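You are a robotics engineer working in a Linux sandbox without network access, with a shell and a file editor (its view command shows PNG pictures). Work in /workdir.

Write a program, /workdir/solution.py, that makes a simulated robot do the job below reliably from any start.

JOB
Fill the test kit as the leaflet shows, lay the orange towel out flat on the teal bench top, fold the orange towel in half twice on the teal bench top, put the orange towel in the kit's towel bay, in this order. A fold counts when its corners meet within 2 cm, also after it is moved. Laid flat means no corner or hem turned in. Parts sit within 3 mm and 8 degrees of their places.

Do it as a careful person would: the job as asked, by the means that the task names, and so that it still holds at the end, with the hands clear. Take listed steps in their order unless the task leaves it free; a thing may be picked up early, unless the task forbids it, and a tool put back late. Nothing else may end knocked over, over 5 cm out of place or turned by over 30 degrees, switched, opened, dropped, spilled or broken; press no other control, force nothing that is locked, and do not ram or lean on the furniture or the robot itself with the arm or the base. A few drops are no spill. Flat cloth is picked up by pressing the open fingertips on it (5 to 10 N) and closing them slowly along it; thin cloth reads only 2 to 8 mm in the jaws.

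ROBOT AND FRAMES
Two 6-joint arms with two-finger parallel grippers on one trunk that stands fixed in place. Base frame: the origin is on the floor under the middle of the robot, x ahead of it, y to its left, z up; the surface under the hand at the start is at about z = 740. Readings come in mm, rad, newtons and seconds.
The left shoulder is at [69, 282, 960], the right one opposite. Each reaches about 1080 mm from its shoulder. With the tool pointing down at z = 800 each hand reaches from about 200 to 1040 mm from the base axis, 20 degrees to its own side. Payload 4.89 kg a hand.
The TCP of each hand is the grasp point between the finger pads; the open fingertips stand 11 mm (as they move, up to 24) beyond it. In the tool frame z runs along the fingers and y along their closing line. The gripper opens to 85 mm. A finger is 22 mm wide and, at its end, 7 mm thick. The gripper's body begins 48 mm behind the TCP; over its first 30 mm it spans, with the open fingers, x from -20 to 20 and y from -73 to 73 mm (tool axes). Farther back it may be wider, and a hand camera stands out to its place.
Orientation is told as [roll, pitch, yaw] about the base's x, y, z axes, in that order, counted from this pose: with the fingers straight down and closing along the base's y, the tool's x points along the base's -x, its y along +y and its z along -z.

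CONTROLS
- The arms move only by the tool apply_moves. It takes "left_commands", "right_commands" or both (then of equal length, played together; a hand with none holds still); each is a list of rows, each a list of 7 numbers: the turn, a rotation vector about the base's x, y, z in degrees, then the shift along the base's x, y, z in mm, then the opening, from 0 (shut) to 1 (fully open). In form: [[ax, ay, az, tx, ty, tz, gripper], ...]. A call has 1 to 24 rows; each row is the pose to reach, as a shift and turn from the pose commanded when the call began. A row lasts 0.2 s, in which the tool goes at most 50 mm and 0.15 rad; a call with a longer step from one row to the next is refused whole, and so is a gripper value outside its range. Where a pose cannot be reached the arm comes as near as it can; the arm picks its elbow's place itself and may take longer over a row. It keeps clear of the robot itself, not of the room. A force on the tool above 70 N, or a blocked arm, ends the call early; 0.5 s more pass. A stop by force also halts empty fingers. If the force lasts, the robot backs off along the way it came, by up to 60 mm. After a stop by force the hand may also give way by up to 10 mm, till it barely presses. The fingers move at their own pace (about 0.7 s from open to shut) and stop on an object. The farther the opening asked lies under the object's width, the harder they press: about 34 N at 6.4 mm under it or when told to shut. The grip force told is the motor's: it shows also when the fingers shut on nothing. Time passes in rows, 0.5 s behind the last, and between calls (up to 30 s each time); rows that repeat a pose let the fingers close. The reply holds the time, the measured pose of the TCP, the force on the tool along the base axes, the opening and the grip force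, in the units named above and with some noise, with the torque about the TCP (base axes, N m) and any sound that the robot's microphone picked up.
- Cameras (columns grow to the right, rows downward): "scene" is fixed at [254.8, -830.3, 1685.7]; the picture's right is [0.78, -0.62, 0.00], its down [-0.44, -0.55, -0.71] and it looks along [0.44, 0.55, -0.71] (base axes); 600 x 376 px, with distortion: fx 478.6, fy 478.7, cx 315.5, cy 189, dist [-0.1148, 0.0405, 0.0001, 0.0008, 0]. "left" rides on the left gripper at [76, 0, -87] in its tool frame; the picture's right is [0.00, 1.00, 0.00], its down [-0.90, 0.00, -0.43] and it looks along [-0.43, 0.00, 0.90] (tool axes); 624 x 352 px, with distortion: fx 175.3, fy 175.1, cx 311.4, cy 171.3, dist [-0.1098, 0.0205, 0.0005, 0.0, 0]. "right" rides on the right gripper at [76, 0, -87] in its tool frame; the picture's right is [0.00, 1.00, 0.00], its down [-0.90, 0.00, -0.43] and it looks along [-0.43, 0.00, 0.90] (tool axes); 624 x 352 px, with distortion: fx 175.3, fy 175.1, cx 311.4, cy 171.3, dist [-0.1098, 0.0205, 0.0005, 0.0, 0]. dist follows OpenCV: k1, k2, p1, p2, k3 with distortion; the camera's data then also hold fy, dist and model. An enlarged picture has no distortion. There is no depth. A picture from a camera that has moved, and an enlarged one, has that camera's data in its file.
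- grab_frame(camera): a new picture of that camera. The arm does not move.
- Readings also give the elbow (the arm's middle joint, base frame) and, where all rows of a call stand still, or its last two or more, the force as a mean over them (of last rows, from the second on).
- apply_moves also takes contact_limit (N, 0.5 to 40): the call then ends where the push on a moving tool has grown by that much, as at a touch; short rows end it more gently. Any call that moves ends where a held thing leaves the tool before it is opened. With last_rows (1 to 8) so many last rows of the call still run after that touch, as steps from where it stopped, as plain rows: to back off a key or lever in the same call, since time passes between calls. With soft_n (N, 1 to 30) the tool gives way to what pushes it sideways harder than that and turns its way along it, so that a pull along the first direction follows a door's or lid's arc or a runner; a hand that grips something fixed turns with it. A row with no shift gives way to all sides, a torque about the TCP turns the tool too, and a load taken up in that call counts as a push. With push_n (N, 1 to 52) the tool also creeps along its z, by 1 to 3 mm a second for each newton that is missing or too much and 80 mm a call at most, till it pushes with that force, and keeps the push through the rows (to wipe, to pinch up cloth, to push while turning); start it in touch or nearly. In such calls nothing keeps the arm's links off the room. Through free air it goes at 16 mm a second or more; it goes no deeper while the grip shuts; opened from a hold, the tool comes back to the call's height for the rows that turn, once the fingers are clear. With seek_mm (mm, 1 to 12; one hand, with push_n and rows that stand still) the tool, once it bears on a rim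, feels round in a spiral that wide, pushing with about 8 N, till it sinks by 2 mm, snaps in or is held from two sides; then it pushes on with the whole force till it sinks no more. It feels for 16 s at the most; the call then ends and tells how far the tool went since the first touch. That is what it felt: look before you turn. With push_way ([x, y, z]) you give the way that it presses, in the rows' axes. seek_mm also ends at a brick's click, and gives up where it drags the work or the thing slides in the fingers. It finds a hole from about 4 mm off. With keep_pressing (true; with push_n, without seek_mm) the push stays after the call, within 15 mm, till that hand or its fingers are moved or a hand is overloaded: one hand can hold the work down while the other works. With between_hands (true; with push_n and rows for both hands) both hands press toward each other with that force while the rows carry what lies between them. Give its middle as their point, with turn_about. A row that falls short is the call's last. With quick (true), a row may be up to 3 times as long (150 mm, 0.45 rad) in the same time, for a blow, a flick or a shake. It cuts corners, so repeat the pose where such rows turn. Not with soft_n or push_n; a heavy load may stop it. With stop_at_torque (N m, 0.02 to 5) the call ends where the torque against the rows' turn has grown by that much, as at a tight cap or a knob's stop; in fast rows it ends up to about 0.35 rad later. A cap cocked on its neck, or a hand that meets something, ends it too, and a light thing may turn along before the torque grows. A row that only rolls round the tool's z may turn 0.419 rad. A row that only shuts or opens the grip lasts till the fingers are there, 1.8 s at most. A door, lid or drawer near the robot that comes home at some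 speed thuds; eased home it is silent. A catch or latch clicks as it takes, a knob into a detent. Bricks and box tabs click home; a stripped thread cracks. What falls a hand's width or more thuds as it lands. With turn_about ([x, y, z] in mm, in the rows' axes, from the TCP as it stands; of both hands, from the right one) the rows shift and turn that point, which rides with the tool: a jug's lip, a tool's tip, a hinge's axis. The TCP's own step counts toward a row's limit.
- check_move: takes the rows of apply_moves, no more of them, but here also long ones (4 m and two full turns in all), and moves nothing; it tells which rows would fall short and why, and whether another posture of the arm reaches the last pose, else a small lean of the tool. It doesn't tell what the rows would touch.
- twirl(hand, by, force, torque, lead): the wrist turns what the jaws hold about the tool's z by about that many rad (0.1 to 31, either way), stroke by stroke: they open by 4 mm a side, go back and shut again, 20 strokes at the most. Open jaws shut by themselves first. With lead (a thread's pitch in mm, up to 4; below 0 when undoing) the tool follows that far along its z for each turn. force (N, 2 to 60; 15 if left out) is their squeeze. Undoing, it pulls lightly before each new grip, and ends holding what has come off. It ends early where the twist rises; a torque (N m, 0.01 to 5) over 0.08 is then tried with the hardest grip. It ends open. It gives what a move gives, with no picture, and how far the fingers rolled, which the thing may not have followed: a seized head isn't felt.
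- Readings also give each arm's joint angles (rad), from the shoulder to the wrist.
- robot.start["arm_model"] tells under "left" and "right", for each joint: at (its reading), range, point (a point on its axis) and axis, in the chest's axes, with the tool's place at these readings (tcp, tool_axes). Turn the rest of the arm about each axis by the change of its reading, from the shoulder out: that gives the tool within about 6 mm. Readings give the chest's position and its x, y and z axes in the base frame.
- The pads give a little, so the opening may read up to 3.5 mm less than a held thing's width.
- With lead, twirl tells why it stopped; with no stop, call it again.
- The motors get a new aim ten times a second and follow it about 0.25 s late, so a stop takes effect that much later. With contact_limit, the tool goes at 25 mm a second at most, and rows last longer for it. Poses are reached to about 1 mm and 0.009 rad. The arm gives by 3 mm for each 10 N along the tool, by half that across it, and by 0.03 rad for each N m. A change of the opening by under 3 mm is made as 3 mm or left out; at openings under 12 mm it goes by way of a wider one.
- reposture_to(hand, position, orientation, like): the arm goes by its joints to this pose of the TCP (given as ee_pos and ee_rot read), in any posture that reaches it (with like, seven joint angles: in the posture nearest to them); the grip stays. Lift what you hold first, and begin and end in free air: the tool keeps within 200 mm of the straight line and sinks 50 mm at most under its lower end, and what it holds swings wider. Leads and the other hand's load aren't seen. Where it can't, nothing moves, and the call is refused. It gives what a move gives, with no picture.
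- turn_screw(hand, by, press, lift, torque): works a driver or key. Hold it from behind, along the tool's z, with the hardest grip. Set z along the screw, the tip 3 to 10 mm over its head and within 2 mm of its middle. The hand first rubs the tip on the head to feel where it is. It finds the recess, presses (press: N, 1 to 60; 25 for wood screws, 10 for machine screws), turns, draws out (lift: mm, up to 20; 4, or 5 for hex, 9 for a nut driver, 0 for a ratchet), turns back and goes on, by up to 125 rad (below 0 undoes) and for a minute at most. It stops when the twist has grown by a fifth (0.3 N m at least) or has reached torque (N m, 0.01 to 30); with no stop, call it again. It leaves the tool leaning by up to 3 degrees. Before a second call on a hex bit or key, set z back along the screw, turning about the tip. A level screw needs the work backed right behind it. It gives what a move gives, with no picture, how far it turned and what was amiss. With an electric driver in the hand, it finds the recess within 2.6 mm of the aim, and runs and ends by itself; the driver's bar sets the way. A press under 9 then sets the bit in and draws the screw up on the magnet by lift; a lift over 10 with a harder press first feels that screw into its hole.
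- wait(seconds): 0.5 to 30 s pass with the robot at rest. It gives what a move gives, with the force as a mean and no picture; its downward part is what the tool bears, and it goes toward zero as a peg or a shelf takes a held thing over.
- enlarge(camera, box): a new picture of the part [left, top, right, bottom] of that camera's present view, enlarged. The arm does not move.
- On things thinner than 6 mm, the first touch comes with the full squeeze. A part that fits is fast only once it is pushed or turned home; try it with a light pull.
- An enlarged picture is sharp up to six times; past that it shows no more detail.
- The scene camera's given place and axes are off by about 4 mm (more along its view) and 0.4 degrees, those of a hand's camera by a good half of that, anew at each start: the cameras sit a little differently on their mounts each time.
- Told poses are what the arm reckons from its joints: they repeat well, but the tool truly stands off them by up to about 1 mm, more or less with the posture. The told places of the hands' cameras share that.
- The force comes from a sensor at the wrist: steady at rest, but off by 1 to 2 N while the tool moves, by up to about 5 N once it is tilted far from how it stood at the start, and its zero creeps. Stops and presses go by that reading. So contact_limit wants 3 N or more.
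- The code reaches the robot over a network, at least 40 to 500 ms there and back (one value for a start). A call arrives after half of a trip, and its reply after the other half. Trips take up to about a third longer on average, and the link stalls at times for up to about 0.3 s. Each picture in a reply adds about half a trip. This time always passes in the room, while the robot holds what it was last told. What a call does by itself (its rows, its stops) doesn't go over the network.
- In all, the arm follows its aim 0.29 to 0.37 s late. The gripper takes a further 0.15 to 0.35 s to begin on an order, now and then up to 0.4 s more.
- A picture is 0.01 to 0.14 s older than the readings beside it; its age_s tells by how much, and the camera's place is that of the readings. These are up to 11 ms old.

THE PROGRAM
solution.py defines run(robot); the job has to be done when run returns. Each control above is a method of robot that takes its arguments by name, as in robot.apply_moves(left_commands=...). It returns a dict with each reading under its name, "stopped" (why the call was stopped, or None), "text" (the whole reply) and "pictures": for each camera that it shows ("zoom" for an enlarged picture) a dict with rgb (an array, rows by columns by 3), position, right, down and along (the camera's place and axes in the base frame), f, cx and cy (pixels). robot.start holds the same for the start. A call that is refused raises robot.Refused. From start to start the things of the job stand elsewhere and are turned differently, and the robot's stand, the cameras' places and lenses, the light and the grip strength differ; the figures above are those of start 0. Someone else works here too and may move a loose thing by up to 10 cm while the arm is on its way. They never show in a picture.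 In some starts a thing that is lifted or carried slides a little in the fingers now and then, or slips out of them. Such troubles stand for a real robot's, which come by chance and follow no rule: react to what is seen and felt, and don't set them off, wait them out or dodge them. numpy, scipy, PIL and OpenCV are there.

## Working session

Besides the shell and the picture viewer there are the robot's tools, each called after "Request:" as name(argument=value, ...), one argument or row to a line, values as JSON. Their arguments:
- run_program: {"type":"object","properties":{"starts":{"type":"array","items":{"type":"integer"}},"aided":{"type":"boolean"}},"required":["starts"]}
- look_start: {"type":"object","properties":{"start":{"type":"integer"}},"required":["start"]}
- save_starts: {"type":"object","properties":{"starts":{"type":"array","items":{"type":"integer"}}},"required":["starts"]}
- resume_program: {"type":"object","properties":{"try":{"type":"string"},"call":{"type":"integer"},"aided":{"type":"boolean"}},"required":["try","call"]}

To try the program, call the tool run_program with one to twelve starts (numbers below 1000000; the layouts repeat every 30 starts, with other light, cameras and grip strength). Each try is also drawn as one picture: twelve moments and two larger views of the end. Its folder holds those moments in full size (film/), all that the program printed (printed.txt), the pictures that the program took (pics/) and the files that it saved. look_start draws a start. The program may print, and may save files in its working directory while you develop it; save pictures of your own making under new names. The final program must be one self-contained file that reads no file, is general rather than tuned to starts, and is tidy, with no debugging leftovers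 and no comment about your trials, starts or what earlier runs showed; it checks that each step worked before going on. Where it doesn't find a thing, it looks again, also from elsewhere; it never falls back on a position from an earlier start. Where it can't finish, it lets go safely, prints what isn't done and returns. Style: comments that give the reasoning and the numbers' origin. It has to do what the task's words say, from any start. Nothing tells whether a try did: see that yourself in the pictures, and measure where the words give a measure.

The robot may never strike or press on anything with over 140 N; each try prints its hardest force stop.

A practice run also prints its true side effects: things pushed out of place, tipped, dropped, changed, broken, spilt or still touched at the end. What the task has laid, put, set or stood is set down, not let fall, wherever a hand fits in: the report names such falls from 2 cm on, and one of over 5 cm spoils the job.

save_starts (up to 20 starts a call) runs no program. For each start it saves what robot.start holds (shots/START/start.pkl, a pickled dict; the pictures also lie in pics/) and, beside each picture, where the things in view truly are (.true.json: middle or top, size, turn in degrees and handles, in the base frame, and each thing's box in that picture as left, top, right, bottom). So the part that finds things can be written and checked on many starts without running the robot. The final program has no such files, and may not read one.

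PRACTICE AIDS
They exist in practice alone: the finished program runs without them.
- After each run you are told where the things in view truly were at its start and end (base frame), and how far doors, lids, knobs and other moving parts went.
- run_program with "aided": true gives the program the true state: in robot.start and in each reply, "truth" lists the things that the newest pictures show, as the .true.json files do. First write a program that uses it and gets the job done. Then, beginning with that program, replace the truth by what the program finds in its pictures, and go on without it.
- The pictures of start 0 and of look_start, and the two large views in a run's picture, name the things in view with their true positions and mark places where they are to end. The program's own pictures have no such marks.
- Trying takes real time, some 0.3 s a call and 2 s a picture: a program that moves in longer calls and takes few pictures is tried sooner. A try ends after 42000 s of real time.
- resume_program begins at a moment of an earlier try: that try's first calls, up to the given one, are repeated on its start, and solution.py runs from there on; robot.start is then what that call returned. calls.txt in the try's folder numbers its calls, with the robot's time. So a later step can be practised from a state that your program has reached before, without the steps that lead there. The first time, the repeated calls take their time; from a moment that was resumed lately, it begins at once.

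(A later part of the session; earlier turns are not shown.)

```bash
cd /workdir; cat src/20_vision.py src/30_kit_vision.py
```

```text
# ---------------------------------------------------------------- cameras

TEAL = np.array([78.0, 130.0, 128.0])   # the bench colour that every picture is balanced to
WIDE = [112, 0, 512, 226]               # boxes to enlarge: all of the view above the fingers,
MIDDLE = [162, 20, 462, 190]            # the stretch straight under the camera,
CLOSE = [207, 100, 417, 218]            # and the stretch under the fingers


class View:
    """One picture with its geometry. mount is the camera's error: shift (mm) and turn (rad) in its own axes."""

    def __init__(self, picture, mount, gain=1.0):
        self.rgb = np.clip(picture["rgb"] * gain, 0, 255).astype(np.uint8)
        self.told_place = np.array(picture["position"], float)
        self.told_axes = np.array([picture["right"], picture["down"], picture["along"]], float)
        self.focal = picture["f"]
        self.centre = np.array([picture["cx"], picture["cy"]], float)
        self.remount(mount)

    def remount(self, mount):
        self.place = self.told_place + mount[:3] @ self.told_axes
        self.axes = Rotation.from_rotvec(mount[3:]).as_matrix() @ self.told_axes

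    def pixels(self, points):
        local = (np.asarray(points, float) - self.place) @ self.axes.T
        return local[..., :2] / np.maximum(local[..., 2:], 1e-3) * self.focal + self.centre

    def rays(self, pixels):
        return at((np.asarray(pixels, float) - self.centre) / self.focal, 1.0) @ self.axes

    def on_plane(self, pixels, z):
        rays = self.rays(pixels)
        return (self.place + rays * ((z - self.place[2]) / rays[..., 2])[..., None])[..., :2]

    def shows(self, points, margin=2):
        pixels = self.pixels(points)
        return ((pixels > margin) & (pixels < np.array(self.rgb.shape[1::-1]) - 1 - margin)).all(-1)

    def sample(self, field, points):
        pixels = self.pixels(points)
        return ndimage.map_coordinates(field, [pixels[..., 1], pixels[..., 0]], order=1, mode="nearest")


class Plan:
    """A view redrawn to scale on a level plane: columns run along x, rows along y."""

    def __init__(self, view, low, high, z, grain):
        self.low, self.grain, self.z = np.asarray(low, float), grain, z
        grid = at(np.stack(np.meshgrid(np.arange(low[0], high[0], grain), np.arange(low[1], high[1], grain)), -1), z)
        pixels = view.pixels(grid).astype(np.float32)
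        self.seen = view.shows(grid, 0)
        self.rgb = cv2.remap(view.rgb, pixels[..., 0], pixels[..., 1], cv2.INTER_LINEAR)

    def point(self, cell):
        return self.low + np.asarray(cell, float) * self.grain

    def cell(self, point):
        return (np.asarray(point, float)[..., :2] - self.low) / self.grain

    def disc(self, diameter):
        size = int(diameter / self.grain) | 1
        return cv2.getStructuringElement(cv2.MORPH_ELLIPSE, (size, size))

    def sample(self, field, points):
        cells = self.cell(points)
        return ndimage.map_coordinates(field, [cells[..., 1], cells[..., 0]], order=1, mode="nearest")


# Hue (OpenCV's 0..180), least saturation and least brightness. Measured hues: orange 11, brass 21,
# yellow 28, teal 90; the limits lie half way between neighbours.
COLOURS = {"teal": (76, 104, 58, 25), "orange": (3, 16, 95, 35), "brass": (17, 24, 75, 60),
           "yellow": (25, 37, 100, 100)}


def coloured(rgb, name):
    low, high, saturation, brightness = COLOURS[name]
    return cv2.inRange(cv2.cvtColor(rgb, cv2.COLOR_RGB2HSV), (low, saturation, brightness), (high, 255, 255)) // 255


def warmth(rgb):
    """Red minus blue: high on brass, yellow and orange, about zero on grey, negative on the bench."""
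    return rgb[..., 0].astype(np.float32) - rgb[..., 2]


def whiteness(rgb):
    return rgb.min(-1).astype(np.float32)


def circle(radius, count=48):
    return radius * heading(np.arange(count) * 360.0 / count).T


def rim_pixels(view, field, centre, radius, z, span):
    """Where the field rises most steeply, going outward across an expected circle."""
    radii = radius + np.linspace(-span, span, 41)
    points = at(centre + circle(1.0)[:, None] * radii[:, None], z)
    points = points[view.shows(points).all(1)]
    slope = ndimage.gaussian_filter1d(view.sample(field, points), max(1.0, 8.0 / span), axis=1, order=1)
    return view.pixels(points[np.arange(len(points)), slope.argmax(1)])


def fit_circle(view, field, centre, radius, z, spans, keep=None):
    """Centre of a level circle of known size, and the share of its rim that agrees."""
    share = 0.0
    for span in spans:
        points = view.on_plane(rim_pixels(view, field, centre, radius, z, span), z)
        if keep is not None:
            points = points[keep(points - centre)]
        if len(points) < 12:
            return centre, 0.0
        fit = least_squares(lambda c: np.linalg.norm(points - c, axis=1) - radius, centre, loss="cauchy", f_scale=0.4)
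        centre, share = fit.x, float(np.mean(np.abs(fit.fun) < 0.8))
    return centre, share


class Eyes:
    """The hand cameras, each with its own colour balance and mount error."""

    def __init__(self, robot):
        self.robot = robot
        self.mount = {h: np.zeros(6) for h in HANDS}
        self.gain = {h: np.ones(3) for h in HANDS}

    def look(self, hand, box):
        picture = self.robot.enlarge(camera=hand, box=box)["pictures"]["zoom"]
        bench = picture["rgb"][coloured(picture["rgb"], "teal") > 0]
        if len(bench) > 0.25 * picture["rgb"][..., 0].size:
            self.gain[hand] = TEAL / np.median(bench[::7], axis=0)
        return View(picture, self.mount[hand], self.gain[hand])


# ---------------------------------------------------------------- the kit and its parts

# Heights were felt with the arm, sizes measured in calibrated pictures. The case's frame has its origin in
# the green pocket, with x toward the towel bay.
FOAM = BENCH + 24
POCKET_FLOOR = BENCH + 12
CASE_OUTLINE = ((-93, -108), (235, 108))
FOAM_OUTLINE = ((-88, -103), (39, 103))
BAY_MIDDLE = np.array([135.0, 0.0])

# kind: height, outer radius, width where it is gripped
PARTS = {"red": (30, 26, 52), "green": (30, 26, 52), "blue": (30, 26, 52),
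         "large": (32, 16, 22.5), "medium": (32, 13.5, 18.9), "small": (32, 11, 15.1),
         "coupling": (36, 10, 19.5)}
GAUGES = ("red", "green", "blue")
ADAPTERS = ("large", "medium", "small")

# In the leaflet's order: kind, place in the case, radius of the pocket.
POCKETS = [("red", (0, -68), 26.6), ("green", (0, 0), 26.6), ("blue", (0, 68), 26.6),
           ("large", (-65, -82), 16.7), ("medium", (-65, -15), 14.2), ("small", (-65, 52), 11.75),
           ("coupling", (-65, -48), 9.75), ("coupling", (-65, 18), 9.75), ("coupling", (-65, 84), 9.75)]

DIAL_RADIUS, DIAL_HEIGHT = 21.7, 29.0
NEEDLE_ANGLE = 135.0     # of the resting needle when the dial reads upright from the front of the case
HEXAGON_ANGLE = 90.0     # the leaflet shows the adapters' corners pointing along the row


class Case:
    def __init__(self, origin, yaw):
        self.origin, self.yaw = np.asarray(origin, float), float(yaw)

    def point(self, local):
        return self.origin + turned(local, self.yaw)

    def covers(self, point, margin=0.0):
        local = turned(point - self.origin, -self.yaw)
        return bool((local > np.array(CASE_OUTLINE[0]) - margin).all()
                    and (local < np.array(CASE_OUTLINE[1]) + margin).all())


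def find_case(view):
    """Matches the case's drawing (pale foam with dark pockets, bench all round it) to a view from high up."""
    plan = Plan(view, view.place[:2] - (380, 620), view.place[:2] + (480, 620), FOAM, 3.0)
    hsv = cv2.cvtColor(plan.rgb, cv2.COLOR_RGB2HSV)
    foam = ((hsv[..., 1] < 45) & (hsv[..., 2] > 105) & (hsv[..., 2] < 200)).astype(np.float32)
    teal = np.where(plan.seen, coloured(plan.rgb, "teal"), 0.5).astype(np.float32)
    offsets = np.stack(np.meshgrid(np.arange(-60, 100), np.arange(-80, 80)), -1) * plan.grain

    def within(local, outline, margin=0):
        return ((local > np.array(outline[0]) - margin) & (local < np.array(outline[1]) + margin)).all(-1)

    def contrast(field, plus, minus):
        kernel = (plus / plus.sum() - minus / minus.sum()).astype(np.float32)
        return cv2.filter2D(field, -1, kernel, anchor=(60, 80), borderType=cv2.BORDER_REPLICATE)

    def match(yaw):
        local = turned(offsets, -yaw)
        holes = np.any([np.linalg.norm(local - place, axis=-1) < radius for _, place, radius in POCKETS], axis=0)
        block = within(local, FOAM_OUTLINE)
        walls = within(local, FOAM_OUTLINE, 7) & ~block
        box = within(local, CASE_OUTLINE)
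        score = (contrast(foam, block & ~holes, holes | walls)
                 + contrast(teal, within(local, CASE_OUTLINE, 24) & ~box, box))
        _, best, _, cell = cv2.minMaxLoc(score)
        return best, yaw, cell

    rough = max(match(yaw) for yaw in range(-28, 29, 7))[1]
    score, yaw, cell = max(match(rough + change) for change in (-3, -1.5, 0, 1.5, 3))
    return Case(plan.point(cell), yaw) if score > 0.9 else None


def pocket_rims(view, case, numbers, span):
    field = whiteness(view.rgb)
    return [(n, rim_pixels(view, field, case.point(POCKETS[n][1]), POCKETS[n][2], FOAM, span)) for n in numbers]


def rim_errors(view, case, rims):
    errors = [np.linalg.norm(view.on_plane(pixels, FOAM) - case.point(POCKETS[n][1]), axis=1) - POCKETS[n][2]
              for n, pixels in rims]
    # Blur makes all dark holes look smaller alike.
    pooled = np.concatenate(errors)
    shrink = np.clip(pooled, -1.5, 1.0).mean() if len(pooled) else 0.0
    return [e - shrink for e in errors]


def refine_case(view, case, empty, spans=(6, 2.5)):
    """Fits the case to the rims of its empty pockets; also gives the share of each rim that agrees."""
    for span in spans:
        rims = pocket_rims(view, case, empty, span)
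        before = case.yaw

        def errors(q):
            # With one pocket left the yaw is not observable, so it is held lightly where it was.
            return np.concatenate(rim_errors(view, Case(q[:2], q[2]), rims) + [[0.3 * (q[2] - before)]])

        q = np.array([*case.origin, case.yaw])
        for scale in (span / 3, 0.4):
            q = least_squares(errors, q, loss="cauchy", f_scale=scale).x
        case = Case(q[:2], q[2])
    return case, {n: np.sum(np.abs(e) < 0.8) / 48 for n, e in zip(empty, rim_errors(view, case, rims))}


def fit_mount(views, case):
    """The camera's mount error that makes all views of the empty pockets agree, and the case's place.

    The pockets leave only 0.75 mm a side while the mount is off by several mm. Views from opposite wrist
    angles separate the mount's shift from the case's place, and the pockets' spacing fixes the height.
    """
    everything = range(len(POCKETS))
    rims = [pocket_rims(view, refine_case(view, case, everything, (7, 3))[0], everything, 2.0) for view in views]
    spread = np.array([3, 3, 3, 0.005, 0.005, 0.005])

    def errors(q):
        found = [0.3 * q[:6]]
        for view, seen in zip(views, rims):
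            view.remount(q[:6] * spread)
            # A far view has coarser pixels and counts for less.
            found += [e * 200 / (view.place[2] - FOAM) for e in rim_errors(view, Case(q[6:8], q[8]), seen)]
        return np.concatenate(found)

    fit = least_squares(errors, [0] * 6 + [*case.origin, case.yaw], loss="soft_l1", f_scale=0.4)
    errors(fit.x)
    return fit.x[:6] * spread, Case(fit.x[6:8], fit.x[8]), float(np.median(np.abs(fit.fun)))


class Part:
    """A part standing with its foot at the height base; turn is its needle's or hexagon's angle, if known."""

    def __init__(self, kind, place, base=BENCH, turn=None):
        self.kind, self.place, self.base, self.turn = kind, np.asarray(place, float), base, turn
        self.height, self.radius, self.width = PARTS[kind]


def family(kind):
    """Adapters are told apart for sure only from close by."""
    return "adapter" if kind in ADAPTERS else kind


def adapter_outline(view, part, turn, plan):
    """The adapter's silhouette: a hexagon 12 mm high under a slightly tapering stub."""
    hexagon = part.place + turned(circle(part.radius, 6), turn)
    stub = [at(part.place + circle(part.width / 2 + grow, 20), part.base + z) for grow, z in ((0.3, 12), (-0.5, 32))]
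    mask = np.zeros(plan.seen.shape, np.uint8)
    for solid in ([at(hexagon, part.base), at(hexagon, part.base + 12)], stub):
        cells = plan.cell(view.on_plane(view.pixels(np.vstack(solid)), plan.z))
        cv2.fillConvexPoly(mask, cv2.convexHull(np.round(cells * 16).astype(np.int32)), 1, shift=4)
    return mask


def filled(mask):
    return ndimage.binary_fill_holes(mask).astype(np.uint8)


def spot_parts(view, low, high, base=BENCH):
    """The parts in a stretch of the view, each to within a few mm."""
    plan = Plan(view, low, high, base + 30, 1.0)
    parts = []
    white = ((whiteness(plan.rgb) > 165) & plan.seen).astype(np.float32)
    distance = np.linalg.norm(np.mgrid[-27:28, -27:28], axis=0)
    face, ring = distance < 19, (distance > 23) & (distance < 26)
    dial = cv2.filter2D(white, -1, (face / face.sum() - ring / ring.sum()).astype(np.float32))
    for _ in range(6):
        _, score, _, cell = cv2.minMaxLoc(dial)
        if score < 0.45:
            break
        cv2.circle(dial, cell, 40, 0, -1)
        place = plan.point(cell)
        tint = [np.median(plan.sample(plan.rgb[..., c].astype(float), place + circle(24.5))) for c in range(3)]
        if np.ptp(tint) > 18 and max(tint) - np.median(tint) > 10:
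            parts.append(Part(GAUGES[int(np.argmax(tint))], place, base))

    teal = coloured(plan.rgb, "teal")
    for colour, middle in (("yellow", 28), ("brass", 13)):
        mask = filled(cv2.morphologyEx(coloured(plan.rgb, colour), cv2.MORPH_CLOSE, plan.disc(3)))
        count, labels, stats, centres = cv2.connectedComponentsWithStats(
            cv2.morphologyEx(mask, cv2.MORPH_OPEN, plan.disc(9)))
        for n in range(1, count):
            area = stats[n, cv2.CC_STAT_AREA]
            if not 130 < area < 1700:
                continue
            # The leaflet's drawings and the floor's markings have the same colours, but no bench round them.
            if base == BENCH and plan.sample(teal, plan.point(centres[n]) + circle(26)).mean() < 0.25:
                continue
            place = view.on_plane(view.pixels(at(plan.point(centres[n]), plan.z)), base + middle)
            if colour == "yellow":
                parts.append(Part("coupling", place, base))
            else:
                # Blur thins the mask by about a tenth of its area.
                parts.append(min((Part(kind, place, base) for kind in ADAPTERS),
                                 key=lambda p: abs(0.9 * adapter_outline(view, p, 0, plan).sum() - area)))
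    return parts


def needle_angle(view, place, z):
    redness = view.rgb[..., 0] - view.rgb[..., 1:].mean(-1)
    spokes = at(place + circle(1.0, 180)[:, None] * np.arange(4, 15)[:, None], z)
    tint = ndimage.gaussian_filter1d(view.sample(redness, spokes).mean(1), 1.5, mode="wrap")
    return 2.0 * tint.argmax() if tint.max() - np.median(tint) > 5 else None


def measure_part(view, rough):
    """A part's exact place, size and turn from a close view; None unless it stands there upright."""
    top = rough.base + rough.height
    if rough.kind in GAUGES:
        z = rough.base + DIAL_HEIGHT
        place, share = fit_circle(view, -whiteness(view.rgb), rough.place, DIAL_RADIUS, z, (4, 2))
        return Part(rough.kind, place, rough.base, needle_angle(view, place, z)) if share > 0.6 else None
    if rough.kind == "coupling":
        # Only on the side away from the camera does the cap's top edge stand against the background.
        away = unit(rough.place - view.place[:2])
        place, share = fit_circle(view, -warmth(view.rgb), rough.place, 9.4, top, (6, 2.5),
                                  keep=lambda offsets: offsets @ away > -1)
        return Part("coupling", place, rough.base) if share > 0.6 else None

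    plan = Plan(view, rough.place - 40, rough.place + 40, top, 0.4)
    brass = cv2.morphologyEx((warmth(plan.rgb) > 22).astype(np.uint8), cv2.MORPH_OPEN, plan.disc(1.2))
    count, _, stats, centres = cv2.connectedComponentsWithStats(filled(brass) - brass)
    bores = [(plan.point(centres[n]), np.sqrt(stats[n, cv2.CC_STAT_AREA] / np.pi) * plan.grain)
             for n in range(1, count)]
    bores = [(place, radius) for place, radius in bores if 2 < radius < 7 and np.linalg.norm(place - rough.place) < 12]
    if not bores:
        return None
    place = min(bores, key=lambda bore: np.linalg.norm(bore[0] - rough.place))[0]
    # Other warm things beside it would spoil the match, so only the largest outline's surroundings count.
    near = cv2.dilate(adapter_outline(view, Part("large", place, rough.base), 0, plan), plan.disc(7))
    brass = filled(brass) & near & (1 - coloured(plan.rgb, "orange"))

    def overlap(kind, turn):
        outline = adapter_outline(view, Part(kind, place, rough.base), turn, plan)
        return (outline & brass).sum() / (outline | brass).sum(), kind, turn

    share, kind, turn = max(overlap(kind, turn) for kind in ADAPTERS for turn in range(0, 60, 10))
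    share, kind, turn = max(overlap(kind, turn + change) for change in range(-8, 9, 2))
    return Part(kind, place, rough.base, turn) if share > 0.75 else None
```

```bash
cd /workdir; cat src/40_kit.py src/50_towel_vision.py
```

```text
# ---------------------------------------------------------------- filling the kit

CLEAR = 1050.0     # a TCP this high passes over the leaflet (265 mm tall)
OVERLAP = 13.0     # parts are held by this much of their top, so the fingers stay above the case's rim
CAMERA_ARM = 76.0  # the camera rides this far behind the TCP
# Places to search from. From the first the camera takes in most of what the right hand can reach.
LOOKOUTS = [(540, -250, 1130), (450, -420, 1130), (650, -330, 1180), (540, -50, 1130)]


def finger_room(place, yaw, opening, obstacles):
    """Least gap between the two fingers (22 mm wide, 7 thick) and the obstacles, given as (place, radius)."""
    room = 99.0
    for centre, radius in obstacles:
        along, across = np.abs(turned(centre - place, -yaw))
        room = min(room, np.hypot(max(along - 11, 0), max(abs(across - opening / 2 - 3.5) - 3.5, 0)) - radius)
    return room


class Kit:
    """The right hand fills the case, pocket by pocket."""

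    def __init__(self, arms, eyes):
        self.arms, self.eyes = arms, eyes
        self.case = None
        self.loose = []
        self.empty = list(range(len(POCKETS)))

    def go(self, *goals, **settings):
        return self.arms.move(right=list(goals), **settings)

    def look(self, box):
        return self.eyes.look("right", box)

    def rise_to(self, position, opening=None):
        """Up first where the hand is low, so that it never sweeps over the parts or into the leaflet."""
        self.go((self.arms.above("right", 880), None, None), (np.array(position, float), facing(), opening))

    def locate_case(self, opening=FULL_OPENING):
        for lookout in LOOKOUTS:
            self.rise_to(lookout, opening)
            view = self.look(WIDE)
            case = find_case(view)
            if case is not None:
                self.case = refine_case(view, case, self.empty)[0] if len(self.empty) > 2 else case
                return view
        raise Unfinished("the kit's case is not to be seen")

    def calibrate(self):
        for _ in range(3):
            views = [self.locate_case()]
            middle = at(self.case.point((-28, 0)), FOAM + 110)
            self.go((middle, facing(-60), None))
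            for yaw in (-90, 90):
                self.go((None, facing(yaw), None))
                views.append(self.look([152, 50, 472, 230]))
            mount, case, error = fit_mount(views, self.case)
            # The views disagree when the case was moved between them.
            if error < 0.35 and np.abs(mount[:3]).max() < 9:
                self.eyes.mount["right"], self.case = mount, case
                return
        raise Unfinished("the views of the case do not agree")

    def survey(self, wanted):
        """Lists the loose parts, looking from several places until one of the wanted family shows."""
        for offset in ((150, 290), (230, 180), (120, 460), (150, 0)):
            self.rise_to(at(self.case.origin + offset, 1130), FULL_OPENING)
            view = self.look([142, 0, 482, 202] if offset == (150, 290) else WIDE)
            self.loose = [p for p in spot_parts(view, view.place[:2] - (220, 480), view.place[:2] + (320, 480))
                          if not self.case.covers(p.place)]
            if any(family(p.kind) == wanted for p in self.loose):
                return
        raise Unfinished(f"no {wanted} part is to be seen on the bench")

    def neighbours(self, part):
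        return [(p.place, p.radius) for p in self.loose if np.linalg.norm(p.place - part.place) > 12]

    def choose_yaws(self, part, number):
        """Wrist angles for taking the part and for setting it in, such that it ends turned as the leaflet shows."""
        seated = [(self.case.point(place), PARTS[kind][2] / 2) for n, (kind, place, _) in enumerate(POCKETS)
                  if n not in self.empty]
        pocket = self.case.point(POCKETS[number][1])
        yaws = np.arange(-120, 121, 2.0)
        taking = np.array([min(finger_room(part.place, y, part.width + 12, self.neighbours(part)), 8) for y in yaws])
        setting = np.array([min(finger_room(pocket, y, part.width + 7, seated), 5) for y in yaws])
        # Room for the fingers comes first, then the part's turn, then the least turning of the wrist. Beside
        # the leaflet, the gripper's wide side and the camera are kept from pointing at it.
        far = part.place[0] - self.case.origin[0] > 220
        cost = (np.abs(yaws - self.arms.yaw("right")) + 2 * far * np.maximum(np.abs(yaws) - 50, 0) - 150 * taking)
        cost = cost[:, None] - 150 * setting + np.abs(yaws - yaws[:, None]) + 0.3 * np.abs(yaws)
        if part.turn is not None:
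            goal, period = (NEEDLE_ANGLE, 360) if part.kind in GAUGES else (HEXAGON_ANGLE, 60)
            miss = np.abs(wrapped(part.turn + yaws - yaws[:, None] - goal - self.case.yaw, period))
            cost = cost + np.minimum(100 * np.maximum(miss - 1, 0), 900)
        take, put = np.unravel_index(cost.argmin(), cost.shape)
        return yaws[take], yaws[put]

    def approach(self, kind):
        """Hovers over a loose part of that kind and measures it there, since it may have been moved."""
        for _ in range(6):
            if not any(family(p.kind) == family(kind) for p in self.loose):
                self.survey(family(kind))
            rough = min((p for p in self.loose if family(p.kind) == family(kind)),
                        key=lambda p: (p.kind != kind, np.linalg.norm(p.place - self.case.origin)))
            self.go((at(rough.place, BENCH + 105), facing(np.clip(self.arms.yaw("right"), -50, 50)), rough.width + 12))
            view = self.look(CLOSE)
            near = [p for p in spot_parts(view, rough.place - 130, rough.place + 130) if not self.case.covers(p.place)]
            self.loose = near + [p for p in self.loose if p is not rough
                                 and all(np.linalg.norm(p.place - q.place) > 15 for q in near)]
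            same = [p for p in near if family(p.kind) == family(kind)]
            found = min(same, key=lambda p: np.linalg.norm(p.place - rough.place), default=None)
            if found is None:
                self.loose = []
            elif np.linalg.norm(found.place - rough.place) < 25:
                part = measure_part(view, found)
                if part is not None:
                    self.loose[self.loose.index(found)] = part
                    return part
        raise Unfinished(f"no upright {kind} part could be found")

    def take(self, part, yaw):
        """Grips the part and returns the TCP's height over its foot, or None if it was not gripped."""
        hold = part.height - OVERLAP + tip_length(part.width)
        over = at(part.place, part.base + hold + OVERLAP + 9)
        legs = [(None, facing(yaw), None)] if abs(yaw - self.arms.yaw("right")) > 20 else []
        self.go(*legs, (over, facing(yaw), part.width + 12))
        blocked = self.go((at(part.place, part.base + hold), None, None), options={"contact_limit": 5})
        if not blocked:
            self.arms.grip(right=0)
            if abs(self.arms.width("right") - part.width) < 2.5:
                return hold
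        self.go((None, None, part.width + 14))
        self.go((self.arms.above("right", part.base + 105), None, None))
        return None

    def holding(self, part):
        return self.arms.width("right") > part.width - 4

    def aim_at_pocket(self, part, number, yaw, hold):
        """Carries the part to the case and measures the pocket's place there; False if the part is lost."""
        # The seated parts stand up to 48 mm over the bench.
        height = BENCH + 53 + hold
        for _ in range(3):
            # Stopping short of the pocket keeps the part out of the camera's line to it.
            post = self.case.point(POCKETS[number][1]) + heading(yaw) * (POCKETS[number][2] + part.radius + 12)
            self.go((self.arms.above("right", height), None, None), (at(post, height), facing(yaw), None))
            if not self.holding(part):
                return False
            view = self.look([187, 50, 437, 236])
            case, shares = refine_case(view, self.case, self.empty)
            if shares[number] > 0.6:
                self.case = case
                return True
            self.locate_case(opening=None)
        raise Unfinished(f"the pocket for the {part.kind} part is not to be seen")

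    def insert(self, part, number, hold):
        """Lowers the held part into its pocket; True if it went down to the pocket's floor."""
        pocket = self.case.point(POCKETS[number][1])
        self.go((at(pocket, self.arms.aim["right"][0][2]), None, None), (at(pocket, FOAM + hold + 7), None, None))
        if not self.holding(part):
            return False
        # The arm stops up to a millimetre off its aim, more than the pocket allows; the way down makes up for it.
        miss = (self.arms.aim["right"][0] - self.arms.position("right"))[:2]
        self.go((at(pocket + miss, POCKET_FLOOR + hold - 3), None, None), step=4, options={"contact_limit": 4})
        if self.arms.position("right")[2] - hold > POCKET_FLOOR + 5 and self.holding(part):
            self.go(*[(None, None, None)] * 3, options={"push_n": 6, "seek_mm": 4})
        return self.arms.position("right")[2] - hold < POCKET_FLOOR + 5 and self.holding(part)

    def release(self, part, height):
        self.arms.grip(right=part.width + 7)
        self.go((self.arms.above("right", height), None, None))

    def is_seated(self, kind, number):
        """A part left on the foam or on a slant shows its top well off the pocket's middle."""
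        view = self.look(CLOSE)
        pocket = self.case.point(POCKETS[number][1])
        part = measure_part(view, Part(kind, pocket, POCKET_FLOOR))
        return part is not None and np.linalg.norm(part.place - pocket) < 3

    def fill(self):
        self.calibrate()
        for _ in range(len(POCKETS) + 10):
            if not self.empty:
                return
            part = self.approach(POCKETS[self.empty[0]][0])
            number = next((n for n in self.empty if POCKETS[n][0] == part.kind), None)
            if number is None:
                self.loose = []
                continue
            take_yaw, put_yaw = self.choose_yaws(part, number)
            hold = self.take(part, take_yaw)
            if hold is None:
                continue
            self.loose.remove(part)
            if not self.aim_at_pocket(part, number, put_yaw, hold):
                self.go((self.arms.above("right", 880), None, FULL_OPENING))
                self.look(WIDE)
                self.loose = []
                continue
            self.insert(part, number, hold)
            self.release(part, POCKET_FLOOR + 100)
            self.is_seated(part.kind, number)
            self.empty.remove(number)
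        raise Unfinished("the kit is not full")


# ---------------------------------------------------------------- seeing the towel

SIDE = 300.0     # of the square towel


class Tip:
    """A corner of the outline. sides point away from it; blunt is how far the cloth stays short of it."""

    def __init__(self, place, sides, blunt, index, real=True):
        self.place, self.sides, self.blunt, self.index, self.real = place, sides, blunt, index, real
        self.angle = abs(wrapped(angle_of(sides[0]) - angle_of(sides[1])))
        self.square = abs(self.angle - 90) < 14 and blunt < 3.5


class Edge:
    """The stretch of outline from one tip to another; bulge and dent are how far it leaves their chord."""

    def __init__(self, shape, first, second):
        self.tips = first, second
        chord = second.place - first.place
        self.length, self.middle = np.linalg.norm(chord), (first.place + second.place) / 2
        self.outward = turned(unit(chord), 90)
        path = shape.along(first.index, np.arange((second.index - first.index) % len(shape.outline)))
        offsets = (path - self.middle) @ self.outward
        self.bulge, self.dent = max(offsets.max(), 0), max(-offsets.min(), 0)


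def fit_line(points):
    """A point on the best line and its direction, from the first points toward the last."""
    middle = points.mean(0)
    direction = np.linalg.svd(points - middle, full_matrices=False)[2][0]
    return middle, direction * np.sign(direction @ (points[-1] - points[0]))


def cross(a, b):
    return a[..., 0] * b[..., 1] - a[..., 1] * b[..., 0]


def meet(first, second):
    (p, u), (q, v) = first, second
    return p + u * cross(q - p, v) / (cross(u, v) or 1e-9)


class Shape:
    """The towel's outline from above, clockwise, with a point for each mm of its length."""

    def __init__(self, plan, mask):
        self.plan, self.mask = plan, mask
        self.share = mask.sum() * plan.grain ** 2 / SIDE ** 2
        self.middle = plan.point(np.argwhere(mask).mean(0)[::-1])
        self.whole = bool(plan.seen[cv2.dilate(mask, plan.disc(7)) > 0].all())
        ring = plan.point(max(cv2.findContours(mask, cv2.RETR_EXTERNAL, cv2.CHAIN_APPROX_NONE)[0], key=len)[:, 0])
        ring = ndimage.gaussian_filter1d(ring, 1.0, axis=0, mode="wrap")
        run = np.concatenate([[0], np.cumsum(np.linalg.norm(np.diff(ring, axis=0), axis=1))])
        self.outline = np.stack([np.interp(np.arange(run[-1]), run, ring[:, k]) for k in (0, 1)], -1)
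        self.tips = self.find_tips()
        # Flat terry changes its brightness by under 1 % a mm; creases do by 2 % and more.
        inner = cv2.erode(mask, plan.disc(7)).astype(np.float32)
        shade = cv2.GaussianBlur(np.log(plan.rgb.sum(-1, dtype=np.float32) + 10) * inner, (0, 0), 2)
        shade /= np.maximum(cv2.GaussianBlur(inner, (0, 0), 2), 1e-3)
        self.creases = ((np.hypot(*np.gradient(shade)) * inner > 0.015) | (mask == 0)).astype(np.float32)

    def along(self, index, steps):
        return self.outline[(index + np.asarray(steps)) % len(self.outline)]

    def find_tips(self):
        back, ahead = (np.roll(self.outline, steps, 0) - self.outline for steps in (14, -14))
        bend = 180 - np.degrees(np.arctan2(cross(back, ahead), (back * ahead).sum(1))) % 360
        tips = []
        for index in np.flatnonzero((bend > 35) & (bend == ndimage.maximum_filter1d(bend, 25, mode="wrap"))):
            lines = [fit_line(self.along(index, way * np.arange(5, 24))) for way in (-1, 1)]
            sharp = abs(cross(lines[0][1], lines[1][1])) > 0.3
            place = meet(*lines) if sharp else self.outline[index]
            blunt = np.linalg.norm(self.along(index, np.arange(-8, 9)) - place, axis=1).min()
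            tips.append(Tip(place if blunt < 6 else self.outline[index], [u for _, u in lines], blunt, index))
        return tips

    def roughness(self, place, closing):
        """The share of the strip that a pinch gathers there which is creased or bare."""
        lengthwise, crosswise = np.meshgrid(np.arange(-28, 29, 2), np.arange(-8, 9, 2))
        strip = place + turned(np.stack([lengthwise, crosswise], -1), closing)
        return float(self.plan.sample(self.creases, strip).mean())

    def hem_end(self, corner, way):
        """The farthest place, going one way from a corner, up to which the outline may be a single smooth hem."""
        free = min((way * (tip.index - corner.index) - 1) % len(self.outline) for tip in self.tips)
        for length in range(min(free - 15, 280), 175, -10):
            direction = fit_line(self.along(corner.index, way * np.arange(length - 40, length)))[1]
            place, inward = self.along(corner.index, way * length), turned(direction, -90 * way)
            if self.roughness(place - 15 * direction + 37 * inward, angle_of(inward)) < 0.04:
                return Tip(place, [-direction, inward], 0.0, corner.index + way * length, real=False)
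        return None

    def edges(self):
        pairs = [(a, b) for a in self.tips for b in self.tips if a is not b]
        pairs += [(tip, self.hem_end(tip, way))[::way] for tip in self.tips if tip.square for way in (1, -1)]
        return [Edge(self, a, b) for a, b in pairs if a and b]

    def seat(self, point, closing, reach, breadth=10.0):
        """The place nearest to the point where a strip that long and broad each way lies on the cloth."""
        size = int(np.hypot(reach, breadth) / self.plan.grain) + 1
        offsets = np.stack(np.meshgrid(*[np.arange(-size, size + 1) * self.plan.grain] * 2), -1)
        footprint = (np.abs(offsets @ closing) <= reach) & (np.abs(cross(offsets, closing)) <= breadth)
        places = self.plan.point(np.argwhere(cv2.erode(self.mask, footprint.astype(np.uint8)))[:, ::-1])
        return places[np.linalg.norm(places - point, axis=1).argmin()] if len(places) else self.middle


class Quad:
    """The four straight sides that fit a shape best. Side k runs clockwise from corner k to corner k + 1."""

    def __init__(self, shape):
        turn = cv2.minAreaRect(shape.outline.astype(np.float32))[2]
        ends = [(shape.outline @ heading(turn + 45 - 90 * k)).argmax() for k in range(5)]
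        paths = [shape.along(a, np.arange(max((b - a) % len(shape.outline), 20))) for a, b in zip(ends, ends[1:])]
        lines = [fit_line(path[len(path) // 7:-(len(path) // 7)]) for path in paths]
        self.corners = np.array([meet(lines[k - 1], lines[k]) for k in range(4)])
        self.middles = (self.corners + np.roll(self.corners, -1, 0)) / 2
        self.lengths = np.linalg.norm(self.corners - np.roll(self.corners, -1, 0), axis=1)
        self.outward = np.array([turned(direction, 90) for _, direction in lines])
        # How far the cloth stays short of each corner, and how far any side leaves its line.
        self.blunt = np.array([np.linalg.norm(shape.outline - corner, axis=1).min() for corner in self.corners])
        self.ragged = max(np.abs(cross(path[12:-12] - point, direction)).max(initial=0)
                          for path, (point, direction) in zip(paths, lines))

    def measures(self, length, breadth, slack):
        """Whether it is a neat rectangle of that size. Laid-out cloth is up to 4 % shorter than taut cloth."""
        wanted = np.roll([length, breadth] * 2, self.lengths[:2].argmax())
        return (np.all(self.lengths > 0.96 * wanted - slack) and np.all(self.lengths < wanted + 3 + slack)
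                and self.ragged < 4 + slack)


def orange_mask(rgb):
    """This ratio is 0.1 where a pixel is half bench and half towel, and holds in shadows and sheen too."""
    red, green = rgb[..., 0].astype(np.float32), rgb[..., 1]
    return (red - green > 0.1 * (red + green) + 2).astype(np.uint8)


def find_towel(view, z=BENCH + 2):
    """The largest orange patch in the view, or None."""
    plan = Plan(view, view.place[:2] - 520, view.place[:2] + 520, z, 1.0)
    mask = orange_mask(plan.rgb) & plan.seen
    count, labels = cv2.connectedComponents(cv2.morphologyEx(mask, cv2.MORPH_OPEN, plan.disc(3)))
    orange = np.bincount(labels[coloured(plan.rgb, "orange") > 0], minlength=count + 1)
    orange[0] = 0
    return Shape(plan, filled(labels == orange.argmax())) if orange.max() > 2500 else None


def find_front_edge(view):
    """The x at which the bench top begins, or None if the view does not reach that far back."""
    plan = Plan(view, view.place[:2] - (260, 330), view.place[:2] + (300, 330), BENCH, 2.0)
    teal = cv2.morphologyEx(coloured(plan.rgb, "teal") & plan.seen, cv2.MORPH_OPEN, plan.disc(11))
    first = teal.argmax(1)
    rows = np.flatnonzero(teal.any(1) & (first > 4) & plan.seen[np.arange(len(first)), first - 4])
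    if len(rows) < 40:
        return None
    # Where the towel covers the edge the teal begins later, never earlier.
    return float(plan.point([np.percentile(first[rows], 15), 0])[0])
```

```bash
cd /workdir; cut -c1-260 runs/019_start31/log.txt; cat dev/pk.py dev/sg.py; ls runs/019_start31/pics | head -40
```

```text
observe 
  #1 t288.6 r1664 n4 L[450.5, 388.0, 1050.0] F[-0.5, -0.4, 0.0] w85.1 R[502.7, 58.4, 1080.2] F[0.2, 0.3, -0.1] w85.1  
  #2 pic0 right [[639, 128, 741], [342, 128, 741], [338, 131, 747], [634, 131, 742]] open 0.5 top 756.0
observe -> Shape
share 0.495 sides [147. 299. 149. 296.] blunt [3. 0. 0. 2.] rag 2 ([[0, 0, 1], [-297, 0, 1], [-301, 3, 7], [-5, 3, 2]], 'gap', 301)
second_fold Quad 54.0 25 [14, 10] 
pinch ({'left': [488.4, 117.8], 'right': [489.1, -6.3]}, 0, {'left': 0.0, 'right': 0.0}, {'left': 54.0, 'right': 54.0}) 4.0 25 
  #3 t292.8 r1679 n15 L[488.3, 117.2, 853.6] F[-0.5, 0.6, 0.0] w53.9 R[489.0, -6.5, 853.9] F[0.3, 0.1, -0.5] w54.3  
  #4 t294.0 r1685 n2 L[489.0, 117.2, 769.1] F[-0.7, -0.1, 0.2] w53.9 R[488.8, -5.9, 769.2] F[0.0, 0.4, -0.1] w54.3  
  #5 t299.0 r1745 n9 push_n=25 L[491.7, 116.4, 767.1] F[-1.2, 0.2, 4.5] w4.4 R[490.2, -4.6, 766.4] F[0.9, -0.1, 3.3] w13.6 stopped in row 8 (right hand): the held thing left the tool; the commanded pose is now the measured one 
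  #6 t300.2 r1765 n2 L[487.8, 118.2, 784.2] F[-0.2, -1.2, -0.3] w2.4 R[488.9, -6.3, 784.8] F[0.7, 1.4, -0.7] w4.0  
pinch -> True
  #7 t301.2 r1784 n1 L[488.0, 118.0, 770.0] F[-0.2, -1.1, 1.2] w2.4 R[489.4, -6.3, 770.3] F[0.2, 0.5, -0.1] w4.0  
  #8 t309.8 r1931 n8 push_n=6 L[488.2, 118.4, 763.3] F[-0.9, -0.2, 3.2] w54.3 R[489.4, -6.5, 762.1] F[0.3, -0.3, 3.5] w54.8  
  #9 t311.3 r1947 n4 L[488.0, 118.2, 838.0] F[-0.5, -0.5, -0.1] w53.9 R[489.3, -6.7, 837.8] F[0.0, -0.1, -0.4] w54.8  
second_fold -> False
observe 
  #10 t315.1 r1960 n15 L[449.4, 387.1, 1048.4] F[-0.2, -0.7, 0.5] w85.1 R[503.3, 57.2, 1078.1] F[0.4, 0.0, -0.4] w85.1  
  #11 pic1 right [[644, 129, 741], [375, 148, 741], [369, 146, 750], [640, 129, 743]] open 0.5 top 761.0
observe -> Shape
share 0.469 sides [273. 149. 300. 145.] blunt [1. 0. 6. 9.] rag 9 ([[0, 0, 1], [-269, 19, 1], [-275, 17, 10], [-4, 0, 3]], 'gap', 276)
second_fold Quad 58.0 40 [14, 10] 
pinch ({'left': [503.5, 118.0], 'right': [492.6, -3.8]}, -5, {'left': 0.0, 'right': 0.0}, {'left': 58.0, 'right': 58.0}) 4.0 40 
  #12 t319.5 r1977 n16 L[502.8, 117.2, 852.3] F[-0.4, 0.0, -0.1] w58.1 R[491.9, -4.1, 852.5] F[0.6, 0.0, -0.1] w58.3  
  #13 t320.7 r1984 n2 L[503.1, 117.7, 766.9] F[-0.5, -0.2, 0.3] w58.1 R[492.5, -3.7, 766.6] F[0.2, 0.3, -0.2] w58.3  
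  #14 t328.6 r2149 n10 push_n=40 L[506.7, 116.1, 727.8] F[-2.0, 0.9, 8.4] w88.0 R[495.2, -1.8, 727.7] F[-0.1, -0.6, 6.8] w88.0 stopped in row 3 (left hand): the force on the tool passed its limit at 70 N (the readings are from after the  
  #15 t330.4 r2175 n5 L[502.9, 118.3, 780.9] F[-0.7, -0.2, 0.2] w15.2 R[493.0, -4.1, 781.2] F[0.4, -0.2, -0.7] w2.0 stopped in row 5 (right hand): the held thing left the tool; the commanded pose is now the measured one 
pinch -> True
  #16 t333.6 r2209 n12 L[630.9, 120.2, 920.0] F[-0.5, -0.1, 0.4] w12.8 R[630.6, -2.2, 920.5] F[0.4, 0.3, -0.2] w2.0  
  #17 pic2 right [[633, 132, 747], [618, 132, 764], [605, 131, 758], [627, 141, 773]] open 0.09 top 903.0
  #18 t337.2 r2261 n13 L[370.6, 120.0, 777.3] F[0.5, -0.1, 4.2] w13.2 R[370.3, -2.1, 777.8] F[1.7, 0.2, 5.2] w2.4  
  #19 pic3 right [[518, 124, 743], [494, 129, 743], [494, 134, 741], [480, 144, 741]] open 0.26 top 766.0
  #20 t339.6 r2290 n1 L[370.3, 119.7, 778.0] F[-0.3, 0.1, 0.5] w31.9 R[369.7, -1.9, 778.9] F[-0.1, 0.2, -0.6] w31.9  
  #21 t341.7 r2306 n7 L[310.3, 120.6, 846.0] F[-0.4, -0.7, 0.1] w31.9 R[309.9, -2.2, 846.2] F[0.7, 0.4, -0.5] w31.9  
second_fold -> True
observe 
  #22 t345.5 r2319 n15 L[449.4, 388.9, 1049.7] F[-0.1, -0.5, 0.3] w85.1 R[445.1, 58.9, 1080.0] F[0.4, 0.0, -0.5] w85.1  
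  #23 pic4 right [[517, 126, 743], [493, 131, 743], [493, 136, 741], [466, 156, 741]] open 0.3 top 761.0
observe -> Shape
share 0.28 sides [160. 147. 155. 180.] blunt [22.  9.  1.  9.] rag 19 ([[0, 0, 3], [-24, 5, 3], [-24, 10, 1], [-51, 30, 1]], 'gap', 59)
pinch ({'right': [358.0, 64.6]}, -83, {'right': 0.0}, {'right': 70.0}) 8.0 25 
  #24 t348.5 r2331 n9 L[450.4, 514.5, 1050.0] F[0.0, -0.8, 0.1] w85.1 R[358.2, 64.7, 853.7] F[0.3, 0.3, 0.2] w70.4  
  #25 t349.6 r2340 n2 R[357.7, 64.9, 768.8] F[-0.2, -0.2, 0.7] w70.4  
  #26 t392.4 r2953 n12 push_n=25 R[358.6, 65.7, 726.1] F[-3.5, -9.4, 38.3] w88.0  
  #27 t394.4 r2975 n6 R[357.6, 63.2, 780.9] F[0.4, 0.3, -0.9] w38.5 stopped in row 6 (right hand): the held thing left the tool; the commanded pose is now the measured one 
pinch -> True
  #28 pic5 right [[511, 126, 742], [485, 133, 743], [485, 138, 741], [439, 165, 741]] open 0.28 top 778.0
  #29 t395.6 r2991 n1 R[358.5, 64.3, 777.4] F[-0.2, -1.0, 8.5] w3.3  
  #30 t404.5 r3078 n9 push_n=25 R[357.8, 65.6, 752.8] F[0.5, 0.5, 9.0] w73.9  
  #31 t405.7 r3088 n4 R[357.2, 64.3, 814.2] F[0.3, 0.5, -0.8] w68.9 stopped in row 4 (right hand): the held thing left the tool; the commanded pose is now the measured one 
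observe 
  #32 t408.3 r3094 n9 L[450.7, 395.8, 1049.9] F[-0.4, 0.4, 0.3] w85.1 R[444.1, 65.6, 1080.4] F[0.3, 0.6, -0.6] w85.1  
  #33 pic6 right [[510, 142, 743], [484, 146, 743], [483, 151, 741], [435, 178, 741]] open 0.3 top 768.0
observe -> Shape
share 0.277 sides [160. 146. 159. 184.] blunt [19.  7.  2. 30.] rag 24 ([[0, 0, 3], [-26, 4, 3], [-27, 9, 1], [-75, 36, 1]], 'gap', 83)
pinch ({'right': [394.6, 86.3]}, -169, {'right': 0.0}, {'right': 72.0}) 8.0 35 
  #34 t412.1 r3108 n13 L[450.6, 536.2, 1050.2] F[-0.6, -0.6, -0.3] w85.1 R[394.8, 86.7, 854.0] F[0.3, 0.5, -0.3] w72.4  
  #35 t413.2 r3116 n2 R[394.8, 86.4, 768.1] F[0.1, 0.5, -0.3] w72.4  
  #36 t465.2 r4164 n12 push_n=35 R[396.6, 88.1, 726.5] F[-2.1, -3.4, 33.2] w88.0  
  #37 t467.1 r4195 n6 R[392.6, 84.4, 775.4] F[0.5, -0.1, -0.7] w22.0 stopped in row 6 (right hand): the held thing left the tool; the commanded pose is now the measured one 
pinch -> True
  #38 pic7 right [[480, 144, 748], [474, 143, 743], [473, 147, 741], [410, 171, 742]] open 0.23 top 786.0
  #39 t468.2 r4219 n1 R[394.7, 86.3, 774.9] F[-0.8, -0.1, 2.4] w5.9  
  #40 t477.8 r4385 n9 push_n=35 R[395.1, 87.1, 742.3] F[0.4, 0.7, 7.7] w78.1  
  #41 t479.0 r4400 n4 R[394.3, 86.0, 805.2] F[-0.2, -0.3, -0.4] w71.5 stopped in row 3 (right hand): the held thing left the tool; the commanded pose is now the measured one 
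observe 
  #42 t482.3 r4411 n13 L[450.5, 408.0, 1050.2] F[-0.3, 0.0, -0.2] w85.1 R[441.8, 78.3, 1080.5] F[0.3, 0.4, -0.4] w85.1  
  #43 pic8 right [[487, 153, 748], [483, 152, 743], [482, 156, 741], [426, 175, 741]] open 0.28 top 773.0
observe -> Shape
share 0.253 sides [155. 146. 157. 148.] blunt [10.  5.  1. 20.] rag 18 ([[0, 0, 8], [-4, -1, 3], [-5, 3, 1], [-61, 22, 1]], 'gap', 65)
import sys; sys.path.insert(0,'/workdir/dev')
from seq import *
ims=[]
for a in sys.argv[2:]:
    run,ps=a.split(':'); S=shots(run)
    for p in ps.split(','):
        im=cv2.imread(S[int(p)]['file']); cv2.putText(im,run.split('start')[-1]+' p'+p+' '+S[int(p)]['tag'],(4,16),0,0.55,(0,255,255),1); ims.append(im)
mont(ims,'/workdir/out/a.png',int(sys.argv[1]),480,320)
"""python3 dev/sg.py SIZE COLS runs... : the states before and after every fold or stow"""
import sys; sys.path.insert(0,'/workdir/dev')
from seq import *
size,cols=int(sys.argv[1]),int(sys.argv[2]); ims=[]
for run in sys.argv[3:]:
    S=shots(run); P=pinches(run); pend=None; w=''
    for l in open(run+'/log.txt'):
        m=re.match(r'(first_fold|second_fold|stow) Q',l)
        if m: pend=m[1]; w=''
        if pend and 'push_n=8' in l: w+=' '+'/'.join(re.findall(r' w([0-9.]+)',l))
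        m=re.match(r'\s+#\d+ pic(\d+)',l)
        if m: last=int(m[1])
        if pend and l.startswith('share'):
            ims.append(tile(S[last],[],half=180,size=size,label=run.split('start')[-1]+f' p{last} {pend[:3]}{w}'))
            print(run[-2:],last,pend,w,l.strip()[:-10],(corners(S[last])-[*corners(S[last])[0,:2],740]).astype(int).tolist()); pend=None
mont(ims,'/workdir/out/a.png',cols,size,size)
208_zoom.json
208_zoom.png
218_zoom.json
218_zoom.png
225_zoom.json
225_zoom.png
227_zoom.json
227_zoom.png
231_zoom.json
231_zoom.png
238_zoom.json
238_zoom.png
243_zoom.json
243_zoom.png
250_zoom.json
250_zoom.png
255_zoom.json
255_zoom.png
```

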